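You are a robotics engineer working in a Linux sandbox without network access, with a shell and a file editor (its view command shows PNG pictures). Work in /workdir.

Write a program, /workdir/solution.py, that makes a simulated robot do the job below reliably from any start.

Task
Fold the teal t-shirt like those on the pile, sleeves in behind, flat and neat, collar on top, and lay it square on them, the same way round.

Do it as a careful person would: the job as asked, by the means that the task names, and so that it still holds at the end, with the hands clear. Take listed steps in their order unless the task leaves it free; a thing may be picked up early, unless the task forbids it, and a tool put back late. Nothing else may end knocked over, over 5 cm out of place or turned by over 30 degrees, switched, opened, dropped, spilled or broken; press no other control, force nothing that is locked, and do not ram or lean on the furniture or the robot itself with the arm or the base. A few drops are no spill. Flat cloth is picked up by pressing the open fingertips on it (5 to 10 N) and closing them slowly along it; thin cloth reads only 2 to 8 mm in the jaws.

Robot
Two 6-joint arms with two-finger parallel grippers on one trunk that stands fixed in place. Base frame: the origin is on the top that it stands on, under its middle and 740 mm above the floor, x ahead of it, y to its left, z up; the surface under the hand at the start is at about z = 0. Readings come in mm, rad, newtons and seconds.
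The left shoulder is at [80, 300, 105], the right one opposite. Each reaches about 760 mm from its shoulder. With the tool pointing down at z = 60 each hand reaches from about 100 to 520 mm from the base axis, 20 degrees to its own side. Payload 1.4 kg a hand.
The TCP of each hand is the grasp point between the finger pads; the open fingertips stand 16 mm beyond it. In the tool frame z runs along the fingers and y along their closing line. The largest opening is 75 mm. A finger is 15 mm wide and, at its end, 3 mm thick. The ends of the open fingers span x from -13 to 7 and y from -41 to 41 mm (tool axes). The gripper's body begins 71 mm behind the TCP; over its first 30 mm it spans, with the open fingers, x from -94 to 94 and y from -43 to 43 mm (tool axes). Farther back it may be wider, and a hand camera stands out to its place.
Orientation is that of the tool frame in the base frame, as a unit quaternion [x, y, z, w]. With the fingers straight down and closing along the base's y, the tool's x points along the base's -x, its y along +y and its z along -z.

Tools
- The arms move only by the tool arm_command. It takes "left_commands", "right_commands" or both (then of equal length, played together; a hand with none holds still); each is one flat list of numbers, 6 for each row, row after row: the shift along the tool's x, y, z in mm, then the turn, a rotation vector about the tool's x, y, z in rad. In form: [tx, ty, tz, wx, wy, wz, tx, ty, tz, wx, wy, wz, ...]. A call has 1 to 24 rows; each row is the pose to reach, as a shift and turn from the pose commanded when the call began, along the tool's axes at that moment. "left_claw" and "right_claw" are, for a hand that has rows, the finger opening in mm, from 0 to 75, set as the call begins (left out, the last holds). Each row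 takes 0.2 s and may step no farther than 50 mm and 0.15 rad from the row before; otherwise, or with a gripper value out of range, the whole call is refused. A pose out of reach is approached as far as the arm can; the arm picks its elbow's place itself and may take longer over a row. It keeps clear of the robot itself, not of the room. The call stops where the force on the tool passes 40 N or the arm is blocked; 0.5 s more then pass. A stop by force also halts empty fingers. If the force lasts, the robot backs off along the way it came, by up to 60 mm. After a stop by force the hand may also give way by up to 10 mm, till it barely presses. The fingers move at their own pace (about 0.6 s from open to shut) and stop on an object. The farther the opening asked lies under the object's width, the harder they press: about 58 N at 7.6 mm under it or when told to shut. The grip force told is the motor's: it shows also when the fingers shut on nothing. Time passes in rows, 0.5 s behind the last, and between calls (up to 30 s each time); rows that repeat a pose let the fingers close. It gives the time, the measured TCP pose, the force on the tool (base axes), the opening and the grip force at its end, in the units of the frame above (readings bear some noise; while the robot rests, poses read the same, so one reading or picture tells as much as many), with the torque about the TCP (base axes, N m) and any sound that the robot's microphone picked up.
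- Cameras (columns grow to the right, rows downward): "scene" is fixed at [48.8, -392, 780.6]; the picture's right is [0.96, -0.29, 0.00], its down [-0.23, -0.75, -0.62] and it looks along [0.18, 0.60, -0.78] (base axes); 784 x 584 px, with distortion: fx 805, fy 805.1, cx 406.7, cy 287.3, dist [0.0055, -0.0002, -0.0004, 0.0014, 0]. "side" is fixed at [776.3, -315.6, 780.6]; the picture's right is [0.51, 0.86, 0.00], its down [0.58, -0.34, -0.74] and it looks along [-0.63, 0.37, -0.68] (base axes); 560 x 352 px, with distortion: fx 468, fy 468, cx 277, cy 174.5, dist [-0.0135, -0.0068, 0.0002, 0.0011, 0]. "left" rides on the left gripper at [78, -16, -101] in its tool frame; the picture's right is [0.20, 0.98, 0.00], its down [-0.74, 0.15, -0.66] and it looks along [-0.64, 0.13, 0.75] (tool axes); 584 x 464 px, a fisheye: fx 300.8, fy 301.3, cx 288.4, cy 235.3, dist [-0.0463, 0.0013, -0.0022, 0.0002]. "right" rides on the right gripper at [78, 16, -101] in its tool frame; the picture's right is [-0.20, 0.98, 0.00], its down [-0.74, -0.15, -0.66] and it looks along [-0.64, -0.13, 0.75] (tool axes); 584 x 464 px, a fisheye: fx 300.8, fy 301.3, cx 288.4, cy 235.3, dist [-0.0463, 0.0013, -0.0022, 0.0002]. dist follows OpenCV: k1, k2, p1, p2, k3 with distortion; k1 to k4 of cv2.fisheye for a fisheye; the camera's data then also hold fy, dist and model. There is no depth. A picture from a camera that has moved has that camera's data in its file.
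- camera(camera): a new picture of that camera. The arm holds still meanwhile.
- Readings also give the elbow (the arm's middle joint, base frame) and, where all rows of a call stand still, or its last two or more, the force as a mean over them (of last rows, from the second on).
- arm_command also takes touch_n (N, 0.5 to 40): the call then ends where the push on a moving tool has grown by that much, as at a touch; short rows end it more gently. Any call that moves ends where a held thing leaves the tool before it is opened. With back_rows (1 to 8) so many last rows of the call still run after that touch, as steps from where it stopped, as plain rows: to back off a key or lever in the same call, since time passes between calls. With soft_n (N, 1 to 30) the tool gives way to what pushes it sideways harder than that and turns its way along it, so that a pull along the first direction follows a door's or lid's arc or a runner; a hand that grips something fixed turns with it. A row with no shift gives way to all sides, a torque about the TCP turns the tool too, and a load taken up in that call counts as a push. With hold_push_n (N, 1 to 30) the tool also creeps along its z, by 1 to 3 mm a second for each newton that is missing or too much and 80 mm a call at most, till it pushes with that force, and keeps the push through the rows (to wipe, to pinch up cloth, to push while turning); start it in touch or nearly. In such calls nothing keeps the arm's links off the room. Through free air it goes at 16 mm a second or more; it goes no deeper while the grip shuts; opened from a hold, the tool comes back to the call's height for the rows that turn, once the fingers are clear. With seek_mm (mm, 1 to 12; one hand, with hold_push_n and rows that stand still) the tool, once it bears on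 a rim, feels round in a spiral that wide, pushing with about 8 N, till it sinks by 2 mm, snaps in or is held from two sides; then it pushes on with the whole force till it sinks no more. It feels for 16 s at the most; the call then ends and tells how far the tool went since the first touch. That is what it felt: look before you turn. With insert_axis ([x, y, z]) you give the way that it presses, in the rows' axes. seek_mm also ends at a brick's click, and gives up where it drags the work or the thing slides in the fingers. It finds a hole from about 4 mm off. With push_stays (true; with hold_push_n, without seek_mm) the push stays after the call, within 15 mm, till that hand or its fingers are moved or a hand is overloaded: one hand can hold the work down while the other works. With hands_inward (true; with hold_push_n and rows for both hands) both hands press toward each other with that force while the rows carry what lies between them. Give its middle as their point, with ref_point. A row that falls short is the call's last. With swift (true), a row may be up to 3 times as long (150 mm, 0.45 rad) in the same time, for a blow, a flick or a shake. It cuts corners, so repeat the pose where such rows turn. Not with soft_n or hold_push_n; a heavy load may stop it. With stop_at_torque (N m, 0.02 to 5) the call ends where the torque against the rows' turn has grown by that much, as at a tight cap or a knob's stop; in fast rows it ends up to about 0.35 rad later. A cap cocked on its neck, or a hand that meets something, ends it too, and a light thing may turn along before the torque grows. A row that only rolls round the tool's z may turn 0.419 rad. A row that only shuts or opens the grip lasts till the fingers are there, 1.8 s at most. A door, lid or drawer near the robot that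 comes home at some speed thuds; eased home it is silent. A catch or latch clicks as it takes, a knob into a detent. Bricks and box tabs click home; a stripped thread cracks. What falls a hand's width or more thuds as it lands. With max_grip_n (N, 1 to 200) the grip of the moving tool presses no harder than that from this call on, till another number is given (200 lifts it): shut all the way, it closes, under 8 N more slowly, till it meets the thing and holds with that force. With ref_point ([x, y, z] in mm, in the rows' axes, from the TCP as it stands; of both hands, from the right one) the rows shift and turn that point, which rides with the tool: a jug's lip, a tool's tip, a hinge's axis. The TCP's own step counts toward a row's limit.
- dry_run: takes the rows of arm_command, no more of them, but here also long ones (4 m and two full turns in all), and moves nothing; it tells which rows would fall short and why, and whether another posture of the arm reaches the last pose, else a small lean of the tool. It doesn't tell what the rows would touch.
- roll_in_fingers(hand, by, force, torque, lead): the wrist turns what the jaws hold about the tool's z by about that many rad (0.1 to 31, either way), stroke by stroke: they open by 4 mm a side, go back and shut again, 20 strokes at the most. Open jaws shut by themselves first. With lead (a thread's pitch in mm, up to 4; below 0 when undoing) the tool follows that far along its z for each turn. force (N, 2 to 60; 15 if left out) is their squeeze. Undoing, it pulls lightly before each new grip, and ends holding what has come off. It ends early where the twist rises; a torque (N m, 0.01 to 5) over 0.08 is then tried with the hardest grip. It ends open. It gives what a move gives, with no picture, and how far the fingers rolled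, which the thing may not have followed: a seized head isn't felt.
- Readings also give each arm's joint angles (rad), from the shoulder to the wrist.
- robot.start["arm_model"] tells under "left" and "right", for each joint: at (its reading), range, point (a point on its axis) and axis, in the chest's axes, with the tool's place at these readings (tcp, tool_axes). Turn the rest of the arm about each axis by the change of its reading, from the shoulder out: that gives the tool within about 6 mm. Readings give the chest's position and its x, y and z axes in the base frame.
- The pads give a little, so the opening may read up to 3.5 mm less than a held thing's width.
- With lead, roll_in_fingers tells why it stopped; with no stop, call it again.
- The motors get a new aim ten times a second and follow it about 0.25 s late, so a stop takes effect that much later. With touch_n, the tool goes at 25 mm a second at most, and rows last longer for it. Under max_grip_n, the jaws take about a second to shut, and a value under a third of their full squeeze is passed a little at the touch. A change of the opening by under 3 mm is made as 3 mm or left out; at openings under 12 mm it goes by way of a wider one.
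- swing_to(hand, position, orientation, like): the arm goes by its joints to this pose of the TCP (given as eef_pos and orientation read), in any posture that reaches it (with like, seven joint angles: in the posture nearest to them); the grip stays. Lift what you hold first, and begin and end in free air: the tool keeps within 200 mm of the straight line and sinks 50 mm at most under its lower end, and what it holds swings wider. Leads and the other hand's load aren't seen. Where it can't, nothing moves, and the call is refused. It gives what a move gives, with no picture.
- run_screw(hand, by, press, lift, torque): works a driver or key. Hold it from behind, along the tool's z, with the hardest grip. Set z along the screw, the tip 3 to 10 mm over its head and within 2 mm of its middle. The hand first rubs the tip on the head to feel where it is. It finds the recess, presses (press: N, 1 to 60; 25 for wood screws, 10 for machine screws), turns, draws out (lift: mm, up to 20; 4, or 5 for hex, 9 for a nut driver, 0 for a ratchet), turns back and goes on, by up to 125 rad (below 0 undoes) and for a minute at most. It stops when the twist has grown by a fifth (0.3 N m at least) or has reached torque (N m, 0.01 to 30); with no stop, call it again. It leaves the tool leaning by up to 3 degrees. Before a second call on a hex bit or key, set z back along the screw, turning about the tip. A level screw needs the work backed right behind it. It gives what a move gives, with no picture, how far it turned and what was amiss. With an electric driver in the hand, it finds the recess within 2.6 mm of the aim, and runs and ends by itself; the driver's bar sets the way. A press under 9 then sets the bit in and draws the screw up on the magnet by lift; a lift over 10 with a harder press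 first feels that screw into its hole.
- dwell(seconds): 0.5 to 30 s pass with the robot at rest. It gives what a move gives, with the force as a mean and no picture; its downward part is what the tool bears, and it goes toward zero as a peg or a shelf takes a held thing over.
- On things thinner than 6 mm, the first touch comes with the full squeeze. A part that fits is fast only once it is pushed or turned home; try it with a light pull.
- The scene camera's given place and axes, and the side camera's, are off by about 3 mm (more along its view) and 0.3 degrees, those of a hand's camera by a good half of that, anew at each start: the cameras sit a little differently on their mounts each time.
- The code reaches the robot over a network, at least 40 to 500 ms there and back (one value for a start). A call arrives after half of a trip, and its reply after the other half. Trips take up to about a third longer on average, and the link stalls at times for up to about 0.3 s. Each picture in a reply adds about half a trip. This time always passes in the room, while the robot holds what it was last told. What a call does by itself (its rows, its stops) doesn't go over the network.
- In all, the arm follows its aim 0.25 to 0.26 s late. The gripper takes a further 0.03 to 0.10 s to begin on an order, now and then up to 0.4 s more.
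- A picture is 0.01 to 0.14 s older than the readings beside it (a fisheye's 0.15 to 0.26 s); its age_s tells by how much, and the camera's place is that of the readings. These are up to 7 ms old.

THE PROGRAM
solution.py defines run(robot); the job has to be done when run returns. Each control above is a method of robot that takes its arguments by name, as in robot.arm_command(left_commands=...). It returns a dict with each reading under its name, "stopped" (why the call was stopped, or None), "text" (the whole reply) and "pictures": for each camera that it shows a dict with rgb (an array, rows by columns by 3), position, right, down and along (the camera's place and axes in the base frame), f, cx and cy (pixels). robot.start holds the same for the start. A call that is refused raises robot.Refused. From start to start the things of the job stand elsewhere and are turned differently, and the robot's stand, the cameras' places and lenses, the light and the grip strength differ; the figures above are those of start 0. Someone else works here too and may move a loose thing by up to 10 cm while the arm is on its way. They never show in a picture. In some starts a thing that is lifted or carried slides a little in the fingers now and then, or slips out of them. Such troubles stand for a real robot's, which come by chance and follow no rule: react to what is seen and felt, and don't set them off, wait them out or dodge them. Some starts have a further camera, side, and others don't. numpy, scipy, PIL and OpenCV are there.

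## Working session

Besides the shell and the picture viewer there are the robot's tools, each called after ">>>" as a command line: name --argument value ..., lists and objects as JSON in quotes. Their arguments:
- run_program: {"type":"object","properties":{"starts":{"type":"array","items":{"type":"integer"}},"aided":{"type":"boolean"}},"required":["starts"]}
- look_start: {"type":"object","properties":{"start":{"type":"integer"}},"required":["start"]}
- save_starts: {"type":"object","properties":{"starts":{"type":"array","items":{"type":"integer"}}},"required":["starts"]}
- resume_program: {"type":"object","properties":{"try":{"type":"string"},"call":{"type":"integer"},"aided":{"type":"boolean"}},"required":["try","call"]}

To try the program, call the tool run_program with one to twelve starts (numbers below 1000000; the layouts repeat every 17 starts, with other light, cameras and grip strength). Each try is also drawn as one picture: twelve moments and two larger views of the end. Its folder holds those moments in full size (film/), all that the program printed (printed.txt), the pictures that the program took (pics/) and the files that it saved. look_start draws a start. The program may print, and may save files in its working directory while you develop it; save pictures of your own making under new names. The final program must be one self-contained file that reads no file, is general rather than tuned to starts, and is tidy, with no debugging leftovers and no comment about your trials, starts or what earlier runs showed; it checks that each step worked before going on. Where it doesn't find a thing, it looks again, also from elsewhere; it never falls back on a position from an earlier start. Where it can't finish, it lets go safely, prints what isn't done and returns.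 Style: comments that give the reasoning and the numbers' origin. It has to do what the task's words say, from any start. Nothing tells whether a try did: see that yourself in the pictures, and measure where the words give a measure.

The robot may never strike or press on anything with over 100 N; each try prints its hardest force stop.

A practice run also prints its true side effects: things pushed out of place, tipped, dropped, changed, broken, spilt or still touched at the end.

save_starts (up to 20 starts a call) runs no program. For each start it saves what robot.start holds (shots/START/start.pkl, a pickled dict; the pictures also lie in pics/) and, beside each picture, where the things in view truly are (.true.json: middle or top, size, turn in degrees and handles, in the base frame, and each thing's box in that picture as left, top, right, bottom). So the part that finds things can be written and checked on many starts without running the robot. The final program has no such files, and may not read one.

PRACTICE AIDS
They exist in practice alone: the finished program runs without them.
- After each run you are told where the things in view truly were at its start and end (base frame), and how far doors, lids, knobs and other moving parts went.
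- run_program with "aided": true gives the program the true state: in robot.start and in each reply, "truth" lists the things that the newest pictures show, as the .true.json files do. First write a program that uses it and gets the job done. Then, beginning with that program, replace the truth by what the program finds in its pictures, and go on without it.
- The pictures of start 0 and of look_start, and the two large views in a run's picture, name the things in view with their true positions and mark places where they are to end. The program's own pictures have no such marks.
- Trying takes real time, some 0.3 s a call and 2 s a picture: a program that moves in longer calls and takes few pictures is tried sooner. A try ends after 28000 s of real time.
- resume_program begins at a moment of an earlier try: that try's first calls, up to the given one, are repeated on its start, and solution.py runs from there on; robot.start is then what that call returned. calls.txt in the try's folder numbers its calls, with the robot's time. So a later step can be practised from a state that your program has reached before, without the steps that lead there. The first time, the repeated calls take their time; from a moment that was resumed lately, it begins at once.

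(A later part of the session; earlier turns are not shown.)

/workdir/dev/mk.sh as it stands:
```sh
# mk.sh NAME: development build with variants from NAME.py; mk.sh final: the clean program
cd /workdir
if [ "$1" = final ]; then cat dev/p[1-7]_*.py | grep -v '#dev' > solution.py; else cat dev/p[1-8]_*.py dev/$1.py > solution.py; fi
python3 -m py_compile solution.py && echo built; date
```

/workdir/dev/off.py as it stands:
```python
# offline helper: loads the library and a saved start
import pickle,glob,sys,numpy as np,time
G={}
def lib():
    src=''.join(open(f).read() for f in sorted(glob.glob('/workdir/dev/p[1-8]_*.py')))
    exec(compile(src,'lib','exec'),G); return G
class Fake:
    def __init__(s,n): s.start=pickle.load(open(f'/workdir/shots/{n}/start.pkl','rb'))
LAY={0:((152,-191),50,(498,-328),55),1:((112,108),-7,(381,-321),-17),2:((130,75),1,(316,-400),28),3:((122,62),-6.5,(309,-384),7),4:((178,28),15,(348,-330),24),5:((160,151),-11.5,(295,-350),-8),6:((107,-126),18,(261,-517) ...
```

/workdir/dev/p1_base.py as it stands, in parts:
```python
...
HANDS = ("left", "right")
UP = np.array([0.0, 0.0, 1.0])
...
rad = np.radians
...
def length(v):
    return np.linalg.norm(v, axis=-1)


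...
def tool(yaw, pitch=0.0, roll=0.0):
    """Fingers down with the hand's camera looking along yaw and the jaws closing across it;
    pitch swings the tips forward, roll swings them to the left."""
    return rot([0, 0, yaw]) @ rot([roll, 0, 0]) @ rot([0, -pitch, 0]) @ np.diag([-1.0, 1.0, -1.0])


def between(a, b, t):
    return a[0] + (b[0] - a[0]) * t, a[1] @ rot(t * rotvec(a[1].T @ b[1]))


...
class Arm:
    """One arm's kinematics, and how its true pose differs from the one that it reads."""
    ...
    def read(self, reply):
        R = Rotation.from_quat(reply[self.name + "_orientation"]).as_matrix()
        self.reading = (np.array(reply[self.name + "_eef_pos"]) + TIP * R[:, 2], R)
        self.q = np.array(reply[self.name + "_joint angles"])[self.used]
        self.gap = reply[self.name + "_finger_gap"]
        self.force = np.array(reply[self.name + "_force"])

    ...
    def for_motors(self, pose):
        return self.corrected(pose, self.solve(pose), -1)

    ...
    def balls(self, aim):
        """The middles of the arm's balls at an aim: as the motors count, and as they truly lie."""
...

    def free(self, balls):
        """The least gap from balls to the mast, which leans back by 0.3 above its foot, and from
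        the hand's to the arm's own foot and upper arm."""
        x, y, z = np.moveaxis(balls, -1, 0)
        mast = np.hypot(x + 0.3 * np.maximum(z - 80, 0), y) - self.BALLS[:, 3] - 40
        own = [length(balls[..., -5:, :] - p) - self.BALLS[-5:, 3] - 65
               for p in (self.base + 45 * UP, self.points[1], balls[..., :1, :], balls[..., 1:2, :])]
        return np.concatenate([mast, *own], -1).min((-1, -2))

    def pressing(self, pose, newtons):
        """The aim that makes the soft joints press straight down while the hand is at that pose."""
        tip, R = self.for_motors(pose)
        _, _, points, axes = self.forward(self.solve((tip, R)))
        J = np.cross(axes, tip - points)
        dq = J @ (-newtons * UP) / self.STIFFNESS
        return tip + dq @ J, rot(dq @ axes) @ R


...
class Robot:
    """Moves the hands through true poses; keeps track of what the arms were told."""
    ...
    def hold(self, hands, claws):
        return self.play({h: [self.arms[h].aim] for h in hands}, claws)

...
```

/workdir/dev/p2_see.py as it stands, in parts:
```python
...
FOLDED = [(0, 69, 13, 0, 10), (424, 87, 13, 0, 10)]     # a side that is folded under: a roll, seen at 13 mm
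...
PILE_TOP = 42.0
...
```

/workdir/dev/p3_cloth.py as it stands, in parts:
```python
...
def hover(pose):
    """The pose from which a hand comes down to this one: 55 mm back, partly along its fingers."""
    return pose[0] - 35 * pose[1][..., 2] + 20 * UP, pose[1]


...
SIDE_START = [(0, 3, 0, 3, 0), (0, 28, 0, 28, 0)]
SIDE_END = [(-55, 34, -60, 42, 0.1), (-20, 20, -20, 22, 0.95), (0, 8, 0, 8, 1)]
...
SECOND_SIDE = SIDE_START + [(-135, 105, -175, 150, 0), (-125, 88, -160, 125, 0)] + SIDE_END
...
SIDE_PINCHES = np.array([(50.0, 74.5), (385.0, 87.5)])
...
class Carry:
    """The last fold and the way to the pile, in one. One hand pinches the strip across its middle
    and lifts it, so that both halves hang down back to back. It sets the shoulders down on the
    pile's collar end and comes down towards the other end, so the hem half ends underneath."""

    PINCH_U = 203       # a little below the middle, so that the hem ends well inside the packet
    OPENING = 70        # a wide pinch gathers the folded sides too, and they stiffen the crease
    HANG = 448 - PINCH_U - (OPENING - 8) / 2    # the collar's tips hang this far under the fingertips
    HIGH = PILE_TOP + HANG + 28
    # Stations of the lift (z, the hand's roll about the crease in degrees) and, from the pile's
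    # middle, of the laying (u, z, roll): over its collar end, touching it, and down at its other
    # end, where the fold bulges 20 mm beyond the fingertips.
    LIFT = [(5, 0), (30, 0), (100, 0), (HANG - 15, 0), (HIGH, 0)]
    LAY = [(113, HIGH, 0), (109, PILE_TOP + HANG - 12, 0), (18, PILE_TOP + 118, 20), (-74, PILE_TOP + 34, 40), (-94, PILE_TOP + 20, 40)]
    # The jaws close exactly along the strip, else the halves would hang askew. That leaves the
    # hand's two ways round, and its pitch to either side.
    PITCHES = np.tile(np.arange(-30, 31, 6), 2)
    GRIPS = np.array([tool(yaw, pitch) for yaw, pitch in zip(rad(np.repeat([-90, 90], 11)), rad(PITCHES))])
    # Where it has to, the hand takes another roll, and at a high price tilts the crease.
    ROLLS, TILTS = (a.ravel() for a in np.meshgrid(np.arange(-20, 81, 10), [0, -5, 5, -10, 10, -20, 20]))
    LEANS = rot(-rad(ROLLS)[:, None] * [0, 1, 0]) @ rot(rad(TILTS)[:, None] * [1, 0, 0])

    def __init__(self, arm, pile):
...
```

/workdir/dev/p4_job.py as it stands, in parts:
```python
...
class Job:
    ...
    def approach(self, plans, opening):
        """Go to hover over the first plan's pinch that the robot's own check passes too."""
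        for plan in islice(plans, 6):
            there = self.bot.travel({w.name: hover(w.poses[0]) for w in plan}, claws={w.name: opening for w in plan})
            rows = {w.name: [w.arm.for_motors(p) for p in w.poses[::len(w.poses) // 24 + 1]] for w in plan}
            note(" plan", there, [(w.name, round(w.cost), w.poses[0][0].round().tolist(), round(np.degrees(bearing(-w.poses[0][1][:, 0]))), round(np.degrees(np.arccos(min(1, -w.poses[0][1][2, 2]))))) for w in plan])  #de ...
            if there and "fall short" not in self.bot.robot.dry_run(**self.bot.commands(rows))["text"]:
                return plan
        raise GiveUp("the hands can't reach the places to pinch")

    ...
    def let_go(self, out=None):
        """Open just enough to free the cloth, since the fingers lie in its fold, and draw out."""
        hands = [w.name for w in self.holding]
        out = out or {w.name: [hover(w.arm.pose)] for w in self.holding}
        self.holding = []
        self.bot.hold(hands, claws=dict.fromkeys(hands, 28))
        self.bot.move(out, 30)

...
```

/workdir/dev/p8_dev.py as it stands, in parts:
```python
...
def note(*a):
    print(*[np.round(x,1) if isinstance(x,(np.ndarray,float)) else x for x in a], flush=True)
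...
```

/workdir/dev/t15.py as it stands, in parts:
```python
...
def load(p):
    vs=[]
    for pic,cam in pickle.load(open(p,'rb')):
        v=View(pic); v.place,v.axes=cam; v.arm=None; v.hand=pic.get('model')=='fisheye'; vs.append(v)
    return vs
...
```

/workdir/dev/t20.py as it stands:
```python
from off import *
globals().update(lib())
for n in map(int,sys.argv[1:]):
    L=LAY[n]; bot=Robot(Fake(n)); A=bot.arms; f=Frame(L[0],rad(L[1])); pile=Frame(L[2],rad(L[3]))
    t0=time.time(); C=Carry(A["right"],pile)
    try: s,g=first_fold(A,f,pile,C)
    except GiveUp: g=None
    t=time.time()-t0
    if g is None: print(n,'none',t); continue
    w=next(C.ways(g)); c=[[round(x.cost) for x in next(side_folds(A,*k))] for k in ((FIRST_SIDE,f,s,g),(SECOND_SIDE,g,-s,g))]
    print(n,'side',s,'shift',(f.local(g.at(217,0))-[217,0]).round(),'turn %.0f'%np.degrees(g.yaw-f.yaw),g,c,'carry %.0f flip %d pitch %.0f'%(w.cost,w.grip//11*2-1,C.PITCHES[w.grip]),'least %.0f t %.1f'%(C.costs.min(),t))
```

```bash
cd /workdir/dev; cat > t26.py <<'E'
from off import *
from scipy.optimize import least_squares
globals().update(lib())
am,st,out=pickle.load(open('/workdir/runs/035_start683/probe.pkl','rb'))
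A={h:Arm(h,st) for h in HANDS}
for a in A.values(): a.error[:]=0
D=pickle.load(open('mast.pkl','rb'))
B=np.array([A[d[0]].balls(between(d[5],d[6],.5) if d[1] else d[5])[0] for d in D]); hit=np.array([d[1] for d in D])
tips=np.array([d[5][0] for d in D]); Rs=np.array([d[5][1] for d in D])
def gap(p,B):
    x,y,z=np.moveaxis(B,-1,0); r=Arm.BALLS[:,3]+np.r_[np.zeros(10),p[5:10]]
    pole=np.hypot(x+p[0]*(z-p[1]),y)-p[2]
    foot=np.hypot(np.maximum(np.hypot(x,y)-p[3],0),np.maximum(z-p[4],0))-20
    return (np.minimum(pole,foot)-r).min(-1)
def res(p,free):
    q=p.copy(); 
    if not free: q[5:]=0
    g=gap(q,B); return np.r_[np.where(hit,g,np.minimum(g,0)),p[5:]/10]
for free in (0,1):
    best=min((least_squares(res,np.r_[.3,z0,30,rf,zf,np.zeros(5)],args=(free,),loss='soft_l1',f_scale=8) for z0 in (0,80) for rf in (40,70) for zf in (50,90)),key=lambda r:r.cost)
    r=res(best.x,free)[:-5]; print(best.x.round(2),'rms',r.std().round(1),np.percentile(r[hit],[1,10,50,90,99]).round())
    bad=np.argsort(-r)[:8]; print([(D[i][2],round(r[i]),D[i][4].round().tolist()) for i in bad])
E
python3 t26.py
```

```text
[  0.45 242.11   4.78  70.99  27.95   0.     0.     0.     0.     0.  ] rms 14.8 [-32. -19.  -1.  21.  32.]
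[(np.int64(12), 37, [72.0, 84.0, 100.0]), (np.int64(8), 34, [34.0, 65.0, 206.0]), (np.int64(14), 32, [-1.0, 54.0, 104.0]), (np.int64(14), 32, [-31.0, -49.0, 208.0]), (np.int64(12), 31, [74.0, 56.0, 127.0]), (np.int64(12), 31, [101.0, 43.0, 111.0]), (np.int64(14), 31, [26.0, -53.0, 97.0]), (np.int64(12), 28, [60.0, 69.0, 132.0])]
[  0.25 -31.62  63.88 170.79  54.26 -31.92 -39.92 -12.72  -9.54 -34.37] rms 4.4 [-12.  -1.  -0.   1.  20.]
[(np.int64(12), 32, [35.0, 36.0, 232.0]), (np.int64(12), 21, [17.0, 57.0, 215.0]), (np.int64(14), 19, [-2.0, 23.0, 222.0]), (np.int64(14), 16, [-11.0, 27.0, 233.0]), (np.int64(12), 15, [11.0, 45.0, 237.0]), (np.int64(14), 12, [-31.0, -49.0, 208.0]), (np.int64(14), 10, [-13.0, -26.0, 213.0]), (np.int64(14), 5, [-17.0, 3.0, 239.0])]
```

```bash
cd /workdir/dev; cat >> t26.py <<'E'
im=np.full((700,1400,3),255,'u1')
for k,(zl,zh) in enumerate([(-20,5),(30,50),(100,200)]):
    for d,b in zip(D,B):
        if not zl<=d[5][0][2]<=zh: continue
        f=lambda p:(int(230+k*460-p[1]*1.1),int(450-p[0]*1.6))
        cv2.circle(im,f(d[5][0]),3,(0,0,255) if d[1] else (0,200,0),-1); cv2.circle(im,f(b[11]),2,(255,0,0),-1);cv2.line(im,f(d[5][0]),f(b[11]),(200,200,200))
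    cv2.drawMarker(im,f([0,0]),(0,0,0))
    for r in (50,100,150): cv2.ellipse(im,f([0,0]),(int(r*1.1),int(r*1.6)),0,0,360,(180,180,180))
cv2.imwrite('v.png',im[150:550])
for zz in (-10,0,40,110,170):
  for off in (0,16,50,90):
    P=(tips-off*Rs[:,:,2])[hit&(tips[:,2]==zz)]; r=np.hypot(P[:,0],P[:,1]); print(zz,off,len(r),np.percentile(r,[0,10,50,90,100]).round(),r.std().round(1))
E
python3 t26.py | tail -20
```

```text
-10 0 82 [ 44.  75. 113. 175. 200.] 35.9
-10 16 82 [ 49.  75. 114. 168. 192.] 33.3
-10 50 82 [ 59.  79. 116. 159. 175.] 28.3
-10 90 82 [ 65.  81. 114. 147. 157.] 24.2
0 0 50 [ 62.  79. 119. 171. 206.] 36.4
0 16 50 [ 64.  77. 120. 167. 197.] 33.4
0 50 50 [ 68.  78. 122. 156. 177.] 27.8
0 90 50 [ 68.  84. 121. 141. 154.] 22.9
40 0 40 [ 44.  62.  98. 141. 170.] 32.5
40 16 40 [ 48.  64.  94. 137. 162.] 29.7
40 50 40 [ 56.  69.  89. 131. 144.] 24.8
40 90 40 [ 61.  68.  91. 125. 133.] 21.0
110 0 11 [ 80.  86. 104. 122. 128.] 13.7
110 16 11 [ 78.  87. 103. 117. 122.] 12.4
110 50 11 [ 74.  84.  94. 108. 110.] 10.2
110 90 11 [70. 74. 87. 98. 99.] 9.1
170 0 2 [122. 123. 128. 133. 134.] 6.0
170 16 2 [114. 115. 119. 123. 124.] 5.3
170 50 2 [ 97.  97. 100. 103. 104.] 3.8
170 90 2 [76. 77. 78. 80. 80.] 2.0
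```

View /workdir/dev/v.png

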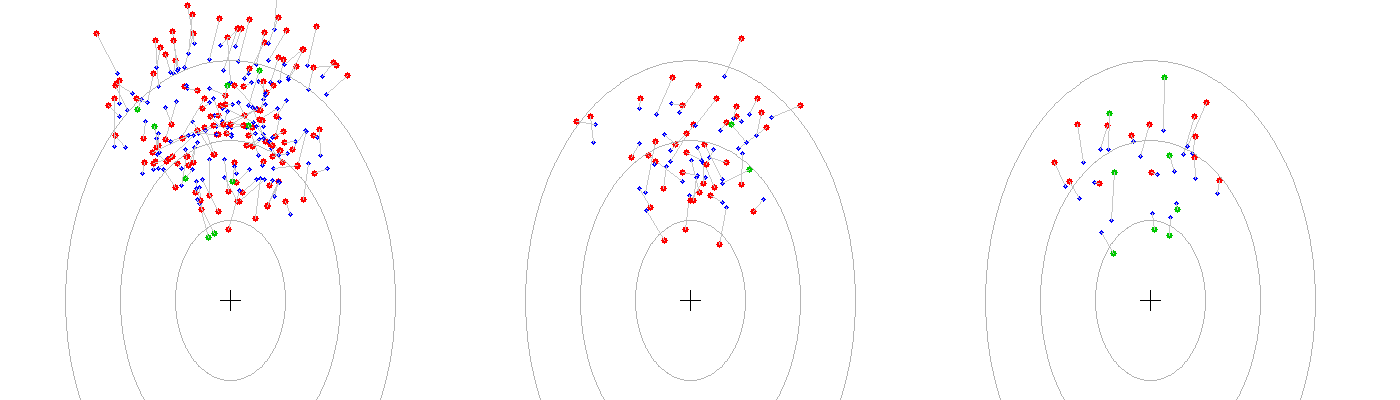

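```bash
cd /workdir/dev; cat > t26.py <<'E'
from off import *
from scipy.optimize import least_squares
globals().update(lib())
am,st,out=pickle.load(open('/workdir/runs/035_start683/probe.pkl','rb'))
A={h:Arm(h,st) for h in HANDS}
for a in A.values(): a.error[:]=0
D=pickle.load(open('mast.pkl','rb'))
P=[between(d[5],d[6],.5) if d[1] else d[5] for d in D]
B=np.array([A[d[0]].balls(p)[0] for d,p in zip(D,P)]); hit=np.array([d[1] for d in D])
tips=np.array([p[0] for p in P]); Rs=np.array([p[1] for p in P]); H0=Arm.BALLS[10:,1:].astype(float)
def gap(p):
    H=H0+p[4:].reshape(5,3)
    b=np.concatenate([B[:,:10],tips[:,None]+H[:,0,None]*Rs[:,None,:,0]+H[:,1,None]*Rs[:,None,:,2]],1)
    x,y,z=np.moveaxis(b,-1,0); r=np.r_[Arm.BALLS[:10,3],H[:,2]]
    pole=np.hypot(x+.3*np.maximum(z-80,0),y)-p[0]
    foot=np.sqrt(x*x+y*y+(z-p[1])**2)-p[2]
    return (np.minimum(pole,foot)-r)
def res(p,w):
    g=gap(p).min(-1); return np.r_[np.where(hit,g,np.minimum(g,0)),p[3:]*w]
for w in (100,.2):
    best=min((least_squares(res,np.r_[30,zf,rf,0,np.zeros(15)],args=(w,),loss='soft_l1',f_scale=8) for rf in (50,70,90) for zf in (0,50,90)),key=lambda r:r.cost)
    r=res(best.x,w)[:-16]; print(best.x[:3].round(),(H0+best.x[4:].reshape(5,3)).round().tolist(),'rms',r.std().round(1),np.percentile(r[hit],[1,10,50,90,99]).round(),np.bincount(gap(best.x).argmin(1)))
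    for h,p in (('left',((162,-19,3),171,-10)),('left',((150,-31,3),179,0))):
        a=Robot(Fake(3)).arms[h]; aim=a.pressing((np.array(p[0],float),tool(rad(p[1]),rad(p[2]))),7); sv=B,tips,Rs; B,tips,Rs=a.balls(aim)[:1],aim[0][None],aim[1][None]; print(gap(best.x).min()); B,tips,Rs=sv
E
python3 t26.py
```

```text
[ 30. -31. 106.] [[-3.0, -15.0, 12.0], [-3.0, -63.0, 20.0], [-65.0, -125.0, 26.0], [15.0, -130.0, 18.0], [85.0, -130.0, 18.0]] rms 19.3 [-43. -18.   1.  29.  43.] [  0   0   0   0   0   0   0   5   0   0 119   3  24   1  52]
20.95010247733
29.362610409136956
[30. 53. 58.] [[-8.0, -17.0, 7.0], [-24.0, -49.0, 37.0], [-35.0, -109.0, 64.0], [19.0, -130.0, 20.0], [62.0, -124.0, 23.0]] rms 8.4 [-19. -10.   1.  10.  16.] [  0   0   0   0   0   0   0   2   0   0   0  20 112   0  70]
-10.12918943636906
2.0948854619694117
```

```bash
cd /workdir/dev; cat >> t26.py <<'E'
def gap2(p,B):
    x,y,z=np.moveaxis(B,-1,0)
    old=(np.hypot(x+.3*np.maximum(z-80,0),y)-Arm.BALLS[:,3]-p[2]).min(-1)
    return np.minimum(old,length((B[:,11]+B[:,12])/2-p[0]*UP)-p[1])
def res2(p):
    g=gap2(p,B); return np.where(hit,g,np.minimum(g,0))
b=least_squares(res2,[53,120,35],loss='soft_l1',f_scale=8); print(b.x.round(),res2(b.x).std(),np.percentile(res2(b.x)[hit],[1,10,50,90,99]).round())
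for h,p in (('left',((162,-19,3),171,-10)),('left',((150,-31,3),179,0))):
    a=Robot(Fake(3)).arms[h]; pose=(np.array(p[0],float),tool(rad(p[1]),rad(p[2]))); print(gap2(b.x,a.balls(a.pressing(pose,7))[:1]),gap2(b.x,a.balls(a.for_motors(pose))[:1]))
E
python3 t26.py | tail -3
```

```text
[ 47. 120.  30.] 11.175522130773548 [-18. -10.   1.  16.  34.]
[-7.78393734] [1.80069246]
[1.72235388] [11.03026748]
```

```bash
cd /workdir/dev; python3 - <<'E'
s=open('p1_base.py').read()
old=s[s.index('    def free(self, balls):'):s.index('    def pressing(self')]
new='''    def free(self, balls):
        """The least gap from balls to the mast, which leans back by 0.3 above its foot, from the
        gripper's body to that foot, and from the hand to the arm's own foot and upper arm."""
        x, y, z = np.moveaxis(balls, -1, 0)
        mast = np.hypot(x + 0.3 * np.maximum(z - 80, 0), y) - self.BALLS[:, 3] - 35
        foot = length(balls[..., 11:13, :].mean(-2, keepdims=True) - 47 * UP) - 120     # fitted like the balls
        own = [length(balls[..., -5:, :] - p) - self.BALLS[-5:, 3] - 65
               for p in (self.base + 45 * UP, self.points[1], balls[..., :1, :], balls[..., 1:2, :])]
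        return np.concatenate([mast, foot, *own], -1).min((-1, -2))

'''
s=s.replace(old,new); open('p1_base.py','w').write(s)
s=open('p4_job.py').read()
s=s.replace('''            rows = {w.name: [w.arm.for_motors(p) for p in w.poses[::len(w.poses) // 24 + 1]] for w in plan}
''','''            rows = {w.name: [w.arm.pressing(w.poses[0], 10), *map(w.arm.for_motors, w.poses[::len(w.poses) // 23 + 1])]
                    for w in plan}
''')
s=s.replace('''        hands = [w.name for w in self.holding]
        out = out or {w.name: [hover(w.arm.pose)] for w in self.holding}
        self.holding = []
        self.bot.hold(hands, claws=dict.fromkeys(hands, 28))
''','''        claws = {w.name: 28 for w in self.holding if w.arm.gap < 28}
        out = out or {w.name: [hover(w.arm.pose)] for w in self.holding}
        self.holding = []
        self.bot.hold(out, claws)
''')
open('p4_job.py','w').write(s)
s=open('p3_cloth.py').read()
s=s.replace("PINCH_U = 203 ","PINCH_U = 206 ").replace("OPENING = 70 ","OPENING = 75 ")
old=s[s.index("    LAY = ["):s.index("    # The jaws close exactly")]
s=s.replace(old,'''    LAY = [(115, HIGH, 0), (111, PILE_TOP + HANG - 12, 0), (21, PILE_TOP + 117, 20),
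           (-70, PILE_TOP + 34, 40), (-90, PILE_TOP + 20, 40)]
''')
open('p3_cloth.py','w').write(s)
E
cat > e25.py <<'E'
def vary(n):
    global SECOND_SIDE,FOLDED
    k=n//17%4; note('variant',k)
    if k&1: SIDE_PINCHES[:,1]=(83,94); FOLDED=[(0,77,13,0,10),(424,92,13,0,10)]
    else: SIDE_PINCHES[:,1]=(73.5,94); FOLDED=[(0,66,13,0,10),(424,92,13,0,10)]
    if k&2: SECOND_SIDE = SIDE_START + [(-140, 112, -185, 165, 0), (-127, 95, -165, 140, 0)] + SIDE_END
E
sh mk.sh e25; python3 t20.py 0 1 2 3 4 5 6 7 8 9 10 11 12 13 14 15 16
```

```text
built
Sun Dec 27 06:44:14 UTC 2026
0 side -1 shift [ 0. -0.] turn 0 (152, -191, 50.0 deg) [[7, 32], [6, 8]] carry 20 flip -1 pitch 6 least 5 t 0.5
1 side -1 shift [  0. -60.] turn 10 (103, 11, 3.0 deg) [[3, 23], [5, 12]] carry 12 flip 1 pitch 0 least 3 t 1.6
2 side -1 shift [  0. -90.] turn 20 (146, -89, 21.0 deg) [[6, 38], [2, 14]] carry 8 flip -1 pitch 0 least 3 t 1.5
3 side -1 shift [ -0. -60.] turn 5 (114, -16, -1.5 deg) [[5, 36], [3, 22]] carry 21 flip 1 pitch -6 least 3 t 1.5
4 side -1 shift [ -0. -30.] turn 10 (199, -37, 25.0 deg) [[6, 37], [2, 17]] carry 12 flip -1 pitch -6 least 2 t 1.3
5 side -1 shift [   0. -150.] turn 5 (127, -15, -6.5 deg) [[5, 41], [10, 25]] carry 10 flip 1 pitch 0 least 3 t 3.5
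6 side -1 shift [-0.  0.] turn 0 (107, -126, 18.0 deg) [[2, 80], [2, 14]] carry 10 flip -1 pitch -6 least 3 t 1.5
7 side -1 shift [0. 0.] turn 0 (226, -108, 57.0 deg) [[1, 9], [1, 8]] carry 19 flip -1 pitch 6 least 1 t 0.4
8 side -1 shift [  0. -60.] turn 20 (183, -52, 22.0 deg) [[8, 46], [2, 17]] carry 9 flip -1 pitch 0 least 2 t 3.0
9 side -1 shift [  0. -60.] turn 0 (175, -43, 18.0 deg) [[4, 37], [2, 18]] carry 11 flip -1 pitch -6 least 4 t 0.8
10 side -1 shift [0. 0.] turn 0 (108, -17, 11.5 deg) [[5, 33], [3, 12]] carry 10 flip 1 pitch 6 least 3 t 0.7
11 side -1 shift [ -0. -30.] turn 5 (175, -47, 22.0 deg) [[4, 37], [2, 14]] carry 10 flip -1 pitch 0 least 4 t 0.6
12 side -1 shift [ 0. -0.] turn 0 (151, -200, 56.0 deg) [[7, 7], [24, 7]] carry 14 flip -1 pitch 6 least 2 t 0.5
13 side -1 shift [  0. -60.] turn 0 (200, -91, 40.0 deg) [[3, 20], [1, 11]] carry 34 flip -1 pitch 6 least 4 t 0.7
14 side -1 shift [  -0. -120.] turn 10 (123, 15, -10.0 deg) [[3, 31], [3, 33]] carry 14 flip 1 pitch 6 least 3 t 3.0
15 side -1 shift [  60. -150.] turn 25 (156, -123, 6.0 deg) [[15, 57], [11, 39]] carry 18 flip -1 pitch -6 least 11 t 7.7
16 side -1 shift [  -0. -150.] turn 10 (120, -162, -2.0 deg) [[21, 26], [35, 17]] carry 10 flip -1 pitch -6 least 2 t 11.2
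```

>>> run_program --starts '[751,768,785,802,754,771,788,805,762,779,796,813]' --aided true

```text
start 751: the program ran to its end; ended at 122 s after 66 calls; force stops 0; side effects: none; picture: runs/036_start751/film.png
truly, at the start (base frame, mm): teal t-shirt middle [352.0, 36.0, 2.0], its own corners (two of the hem, then the upper outer ends) [[141.0, 228.0, 2.0], [103.0, -103.0, 2.0], [437.0, -227.0, 3.0], [494.0, 274.0, 3.0]], the middle of its top edge [554.0, 13.0, 2.0], 100% lying open; folded yellow t-shirt middle [309.0, -384.0, 31.0], turned -83.0 degrees; folded red t-shirt middle [322.0, -386.0, 10.0], turned -85.0 degrees; starch tin middle [620.0, 470.0, 159.0], turned -90.0 degrees; button tin middle [620.0, -510.0, 146.0], turned -90.0 degrees; soap tin middle [620.0, 600.0, 139.0], turned -90.0 degrees
truly, at the end (base frame, mm): teal t-shirt middle [307.0, -383.0, 57.0], its own corners (two of the hem, then the upper outer ends) [[361.0, -383.0, 48.0], [368.0, -364.0, 50.0], [369.0, -333.0, 43.0], [386.0, -406.0, 53.0]], the middle of its top edge [425.0, -352.0, 37.0], 28% lying open; folded yellow t-shirt middle [309.0, -384.0, 31.0], turned -83.0 degrees; folded red t-shirt middle [322.0, -386.0, 10.0], turned -85.0 degrees; starch tin middle [620.0, 470.0, 159.0], turned -90.0 degrees; button tin middle [620.0, -510.0, 146.0], turned -90.0 degrees; soap tin middle [620.0, 600.0, 139.0], turned -90.0 degrees

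start 768: the program ran to its end; ended at 138 s after 66 calls; force stops 0; side effects: none; picture: runs/036_start768/film.png
truly, at the start (base frame, mm): teal t-shirt middle [352.0, 36.0, 2.0], its own corners (two of the hem, then the upper outer ends) [[141.0, 228.0, 2.0], [103.0, -103.0, 2.0], [437.0, -227.0, 3.0], [494.0, 274.0, 3.0]], the middle of its top edge [554.0, 13.0, 2.0], 100% lying open; folded yellow t-shirt middle [309.0, -384.0, 31.0], turned -83.0 degrees; folded red t-shirt middle [322.0, -386.0, 10.0], turned -85.0 degrees; starch tin middle [620.0, 470.0, 159.0], turned -90.0 degrees; button tin middle [620.0, -510.0, 146.0], turned -90.0 degrees; soap tin middle [620.0, 600.0, 139.0], turned -90.0 degrees
truly, at the end (base frame, mm): teal t-shirt middle [304.0, -393.0, 58.0], its own corners (two of the hem, then the upper outer ends) [[369.0, -373.0, 54.0], [386.0, -402.0, 61.0], [373.0, -367.0, 60.0], [367.0, -415.0, 65.0]], the middle of its top edge [415.0, -387.0, 58.0], 28% lying open; folded yellow t-shirt middle [309.0, -384.0, 31.0], turned -83.0 degrees; folded red t-shirt middle [322.0, -386.0, 10.0], turned -85.0 degrees; starch tin middle [620.0, 470.0, 159.0], turned -90.0 degrees; soap tin middle [620.0, 600.0, 139.0], turned -90.0 degrees

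start 785: the program ran to its end; ended at 127 s after 66 calls; force stops 0; side effects: none; picture: runs/036_start785/film.png
truly, at the start (base frame, mm): teal t-shirt middle [352.0, 36.0, 2.0], its own corners (two of the hem, then the upper outer ends) [[141.0, 228.0, 2.0], [103.0, -103.0, 2.0], [437.0, -227.0, 3.0], [494.0, 274.0, 3.0]], the middle of its top edge [554.0, 13.0, 2.0], 100% lying open; folded yellow t-shirt middle [309.0, -384.0, 31.0], turned -83.0 degrees; folded red t-shirt middle [322.0, -386.0, 10.0], turned -85.0 degrees; starch tin middle [620.0, 470.0, 159.0], turned -90.0 degrees; button tin middle [620.0, -510.0, 146.0], turned -90.0 degrees; soap tin middle [620.0, 600.0, 139.0], turned -90.0 degrees
truly, at the end (base frame, mm): teal t-shirt middle [305.0, -386.0, 61.0], its own corners (two of the hem, then the upper outer ends) [[351.0, -393.0, 49.0], [378.0, -383.0, 46.0], [350.0, -343.0, 43.0], [381.0, -414.0, 58.0]], the middle of its top edge [427.0, -371.0, 37.0], 25% lying open; folded yellow t-shirt middle [309.0, -384.0, 31.0], turned -83.0 degrees; folded red t-shirt middle [322.0, -386.0, 10.0], turned -85.0 degrees; starch tin middle [620.0, 470.0, 159.0], turned -90.0 degrees; button tin middle [620.0, -510.0, 146.0], turned -90.0 degrees; soap tin middle [620.0, 600.0, 139.0], turned -90.0 degrees

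start 802: the program ran to its end; ended at 132 s after 66 calls; force stops 0; side effects: none; picture: runs/036_start802/film.png
truly, at the start (base frame, mm): teal t-shirt middle [352.0, 36.0, 2.0], its own corners (two of the hem, then the upper outer ends) [[141.0, 228.0, 2.0], [103.0, -103.0, 2.0], [437.0, -227.0, 3.0], [494.0, 274.0, 3.0]], the middle of its top edge [554.0, 13.0, 2.0], 100% lying open; folded yellow t-shirt middle [309.0, -384.0, 31.0], turned -83.0 degrees; folded red t-shirt middle [322.0, -386.0, 10.0], turned -85.0 degrees; starch tin middle [620.0, 470.0, 159.0], turned -90.0 degrees; button tin middle [620.0, -510.0, 146.0], turned -90.0 degrees; soap tin middle [620.0, 600.0, 139.0], turned -90.0 degrees
truly, at the end (base frame, mm): teal t-shirt middle [313.0, -393.0, 62.0], its own corners (two of the hem, then the upper outer ends) [[386.0, -361.0, 53.0], [373.0, -384.0, 58.0], [352.0, -345.0, 59.0], [417.0, -370.0, 43.0]], the middle of its top edge [420.0, -427.0, 70.0], 25% lying open; folded yellow t-shirt middle [309.0, -384.0, 31.0], turned -83.0 degrees; folded red t-shirt middle [322.0, -386.0, 10.0], turned -85.0 degrees; starch tin middle [620.0, 470.0, 159.0], turned -90.0 degrees; button tin middle [620.0, -510.0, 146.0], turned -90.0 degrees

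start 754: the program ran to its end; ended at 122 s after 67 calls; force stops 0; side effects: none; picture: runs/036_start754/film.png
truly, at the start (base frame, mm): teal t-shirt middle [328.0, -55.0, 2.0], its own corners (two of the hem, then the upper outer ends) [[56.0, 32.0, 2.0], [159.0, -285.0, 2.0], [514.0, -260.0, 3.0], [359.0, 220.0, 3.0]], the middle of its top edge [521.0, 7.0, 2.0], 100% lying open; starch tin middle [570.0, 370.0, 159.0], turned -90.0 degrees; soap tin middle [570.0, 500.0, 139.0], turned -90.0 degrees; folded yellow t-shirt middle [261.0, -517.0, 31.0], turned -116.0 degrees; folded red t-shirt middle [265.0, -524.0, 10.0], turned -119.0 degrees; button tin middle [570.0, -610.0, 146.0], turned -90.0 degrees
truly, at the end (base frame, mm): teal t-shirt middle [251.0, -520.0, 58.0], its own corners (two of the hem, then the upper outer ends) [[322.0, -559.0, 46.0], [303.0, -543.0, 54.0], [336.0, -520.0, 62.0], [302.0, -577.0, 51.0]], the middle of its top edge [357.0, -574.0, 43.0], 29% lying open; folded yellow t-shirt middle [261.0, -517.0, 31.0], turned -116.0 degrees; folded red t-shirt middle [265.0, -524.0, 10.0], turned -119.0 degrees; starch tin middle [570.0, 370.0, 159.0], turned -90.0 degrees; soap tin middle [570.0, 500.0, 139.0], turned -90.0 degrees; button tin middle [570.0, -610.0, 146.0], turned -90.0 degrees

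start 771: the program ran to its end; ended at 118 s after 69 calls; force stops 0; side effects: none; picture: runs/036_start771/film.png
truly, at the start (base frame, mm): teal t-shirt middle [328.0, -55.0, 2.0], its own corners (two of the hem, then the upper outer ends) [[56.0, 32.0, 2.0], [159.0, -285.0, 2.0], [514.0, -260.0, 3.0], [359.0, 220.0, 3.0]], the middle of its top edge [521.0, 7.0, 2.0], 100% lying open; starch tin middle [570.0, 370.0, 159.0], turned -90.0 degrees; soap tin middle [570.0, 500.0, 139.0], turned -90.0 degrees; folded yellow t-shirt middle [261.0, -517.0, 31.0], turned -116.0 degrees; folded red t-shirt middle [265.0, -524.0, 10.0], turned -119.0 degrees; button tin middle [570.0, -610.0, 146.0], turned -90.0 degrees
truly, at the end (base frame, mm): teal t-shirt middle [259.0, -520.0, 59.0], its own corners (two of the hem, then the upper outer ends) [[319.0, -545.0, 45.0], [287.0, -594.0, 57.0], [332.0, -513.0, 58.0], [341.0, -538.0, 57.0]], the middle of its top edge [357.0, -575.0, 49.0], 29% lying open; folded yellow t-shirt middle [261.0, -517.0, 31.0], turned -116.0 degrees; folded red t-shirt middle [265.0, -524.0, 10.0], turned -119.0 degrees; starch tin middle [570.0, 370.0, 159.0], turned -90.0 degrees; soap tin middle [570.0, 500.0, 139.0], turned -90.0 degrees; button tin middle [570.0, -610.0, 146.0], turned -90.0 degrees

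start 788: the program ran to its end; ended at 123 s after 67 calls; force stops 0; side effects: none; picture: runs/036_start788/film.png
truly, at the start (base frame, mm): teal t-shirt middle [328.0, -55.0, 2.0], its own corners (two of the hem, then the upper outer ends) [[56.0, 32.0, 2.0], [159.0, -285.0, 2.0], [514.0, -260.0, 3.0], [359.0, 220.0, 3.0]], the middle of its top edge [521.0, 7.0, 2.0], 100% lying open; starch tin middle [570.0, 370.0, 159.0], turned -90.0 degrees; soap tin middle [570.0, 500.0, 139.0], turned -90.0 degrees; folded yellow t-shirt middle [261.0, -517.0, 31.0], turned -116.0 degrees; folded red t-shirt middle [265.0, -524.0, 10.0], turned -119.0 degrees; button tin middle [570.0, -610.0, 146.0], turned -90.0 degrees
truly, at the end (base frame, mm): teal t-shirt middle [248.0, -514.0, 55.0], its own corners (two of the hem, then the upper outer ends) [[332.0, -538.0, 49.0], [299.0, -578.0, 47.0], [325.0, -497.0, 58.0], [296.0, -572.0, 54.0]], the middle of its top edge [351.0, -564.0, 43.0], 28% lying open; folded yellow t-shirt middle [261.0, -517.0, 31.0], turned -116.0 degrees; folded red t-shirt middle [265.0, -524.0, 10.0], turned -119.0 degrees; starch tin middle [570.0, 370.0, 159.0], turned -90.0 degrees; soap tin middle [570.0, 500.0, 139.0], turned -90.0 degrees; button tin middle [570.0, -610.0, 146.0], turned -90.0 degrees

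start 805: the program ran to its end; ended at 123 s after 66 calls; force stops 0; side effects: none; picture: runs/036_start805/film.png
truly, at the start (base frame, mm): teal t-shirt middle [328.0, -55.0, 2.0], its own corners (two of the hem, then the upper outer ends) [[56.0, 32.0, 2.0], [159.0, -285.0, 2.0], [514.0, -260.0, 3.0], [359.0, 220.0, 3.0]], the middle of its top edge [521.0, 7.0, 2.0], 100% lying open; starch tin middle [570.0, 370.0, 159.0], turned -90.0 degrees; soap tin middle [570.0, 500.0, 139.0], turned -90.0 degrees; folded yellow t-shirt middle [261.0, -517.0, 31.0], turned -116.0 degrees; folded red t-shirt middle [265.0, -524.0, 10.0], turned -119.0 degrees; button tin middle [570.0, -610.0, 146.0], turned -90.0 degrees
truly, at the end (base frame, mm): teal t-shirt middle [255.0, -522.0, 58.0], its own corners (two of the hem, then the upper outer ends) [[343.0, -520.0, 58.0], [290.0, -560.0, 45.0], [339.0, -532.0, 63.0], [296.0, -573.0, 45.0]], the middle of its top edge [356.0, -592.0, 36.0], 29% lying open; folded yellow t-shirt middle [261.0, -517.0, 31.0], turned -116.0 degrees; folded red t-shirt middle [265.0, -524.0, 10.0], turned -119.0 degrees; starch tin middle [570.0, 370.0, 159.0], turned -90.0 degrees; button tin middle [570.0, -610.0, 146.0], turned -90.0 degrees

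start 762: the program ran to its end; ended at 123 s after 66 calls; force stops 0; side effects: none; picture: runs/036_start762/film.png
truly, at the start (base frame, mm): teal t-shirt middle [392.0, 85.0, 2.0], its own corners (two of the hem, then the upper outer ends) [[231.0, 321.0, 2.0], [117.0, 8.0, 2.0], [413.0, -191.0, 3.0], [586.0, 283.0, 3.0]], the middle of its top edge [582.0, 16.0, 2.0], 100% lying open; folded yellow t-shirt middle [318.0, -377.0, 31.0], turned -98.0 degrees; button tin middle [670.0, -460.0, 146.0], turned -90.0 degrees; starch tin middle [670.0, 520.0, 159.0], turned -90.0 degrees; soap tin middle [670.0, 650.0, 139.0], turned -90.0 degrees
truly, at the end (base frame, mm): teal t-shirt middle [313.0, -372.0, 59.0], its own corners (two of the hem, then the upper outer ends) [[370.0, -397.0, 49.0], [385.0, -374.0, 65.0], [389.0, -333.0, 46.0], [383.0, -406.0, 63.0]], the middle of its top edge [423.0, -385.0, 48.0], 27% lying open; folded yellow t-shirt middle [318.0, -377.0, 31.0], turned -98.0 degrees; folded red t-shirt middle [326.0, -393.0, 10.0], turned -100.0 degrees; button tin middle [670.0, -460.0, 146.0], turned -90.0 degrees; starch tin middle [670.0, 520.0, 159.0], turned -90.0 degrees

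start 779: the program ran to its end; ended at 114 s after 66 calls; force stops 0; side effects: none; picture: runs/036_start779/film.png
truly, at the start (base frame, mm): teal t-shirt middle [392.0, 85.0, 2.0], its own corners (two of the hem, then the upper outer ends) [[231.0, 321.0, 2.0], [117.0, 8.0, 2.0], [413.0, -191.0, 3.0], [586.0, 283.0, 3.0]], the middle of its top edge [582.0, 16.0, 2.0], 100% lying open; folded yellow t-shirt middle [318.0, -377.0, 31.0], turned -98.0 degrees; folded red t-shirt middle [326.0, -393.0, 10.0], turned -100.0 degrees; button tin middle [670.0, -460.0, 146.0], turned -90.0 degrees; starch tin middle [670.0, 520.0, 159.0], turned -90.0 degrees; soap tin middle [670.0, 650.0, 139.0], turned -90.0 degrees
truly, at the end (base frame, mm): teal t-shirt middle [322.0, -377.0, 61.0], its own corners (two of the hem, then the upper outer ends) [[384.0, -314.0, 45.0], [399.0, -423.0, 49.0], [380.0, -363.0, 61.0], [397.0, -408.0, 53.0]], the middle of its top edge [416.0, -425.0, 47.0], 26% lying open; folded yellow t-shirt middle [318.0, -377.0, 31.0], turned -98.0 degrees; folded red t-shirt middle [326.0, -393.0, 10.0], turned -100.0 degrees; button tin middle [670.0, -460.0, 146.0], turned -90.0 degrees

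start 796: the program ran to its end; ended at 127 s after 66 calls; force stops 0; side effects: none; picture: runs/036_start796/film.png
truly, at the start (base frame, mm): teal t-shirt middle [392.0, 85.0, 2.0], its own corners (two of the hem, then the upper outer ends) [[231.0, 321.0, 2.0], [117.0, 8.0, 2.0], [413.0, -191.0, 3.0], [586.0, 283.0, 3.0]], the middle of its top edge [582.0, 16.0, 2.0], 100% lying open; folded yellow t-shirt middle [318.0, -377.0, 31.0], turned -98.0 degrees; folded red t-shirt middle [326.0, -393.0, 10.0], turned -100.0 degrees; button tin middle [670.0, -460.0, 146.0], turned -90.0 degrees; starch tin middle [670.0, 520.0, 159.0], turned -90.0 degrees; soap tin middle [670.0, 650.0, 139.0], turned -90.0 degrees
truly, at the end (base frame, mm): teal t-shirt middle [316.0, -374.0, 59.0], its own corners (two of the hem, then the upper outer ends) [[370.0, -398.0, 48.0], [383.0, -359.0, 56.0], [385.0, -322.0, 56.0], [382.0, -429.0, 58.0]], the middle of its top edge [433.0, -385.0, 41.0], 26% lying open; folded yellow t-shirt middle [318.0, -377.0, 31.0], turned -98.0 degrees; folded red t-shirt middle [326.0, -393.0, 10.0], turned -100.0 degrees; button tin middle [670.0, -460.0, 146.0], turned -90.0 degrees

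start 813: the program ran to its end; ended at 115 s after 66 calls; force stops 0; side effects: none; picture: runs/036_start813/film.png
truly, at the start (base frame, mm): teal t-shirt middle [392.0, 85.0, 2.0], its own corners (two of the hem, then the upper outer ends) [[231.0, 321.0, 2.0], [117.0, 8.0, 2.0], [413.0, -191.0, 3.0], [586.0, 283.0, 3.0]], the middle of its top edge [582.0, 16.0, 2.0], 100% lying open; folded yellow t-shirt middle [318.0, -377.0, 31.0], turned -98.0 degrees; folded red t-shirt middle [326.0, -393.0, 10.0], turned -100.0 degrees; button tin middle [670.0, -460.0, 146.0], turned -90.0 degrees; starch tin middle [670.0, 520.0, 159.0], turned -90.0 degrees; soap tin middle [670.0, 650.0, 139.0], turned -90.0 degrees
truly, at the end (base frame, mm): teal t-shirt middle [335.0, -378.0, 62.0], its own corners (two of the hem, then the upper outer ends) [[365.0, -345.0, 43.0], [382.0, -388.0, 43.0], [400.0, -415.0, 43.0], [422.0, -368.0, 43.0]], the middle of its top edge [428.0, -378.0, 66.0], 25% lying open; folded yellow t-shirt middle [318.0, -377.0, 31.0], turned -98.0 degrees; folded red t-shirt middle [326.0, -393.0, 10.0], turned -100.0 degrees; button tin middle [670.0, -460.0, 146.0], turned -90.0 degrees; starch tin middle [670.0, 520.0, 159.0], turned -90.0 degrees
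```

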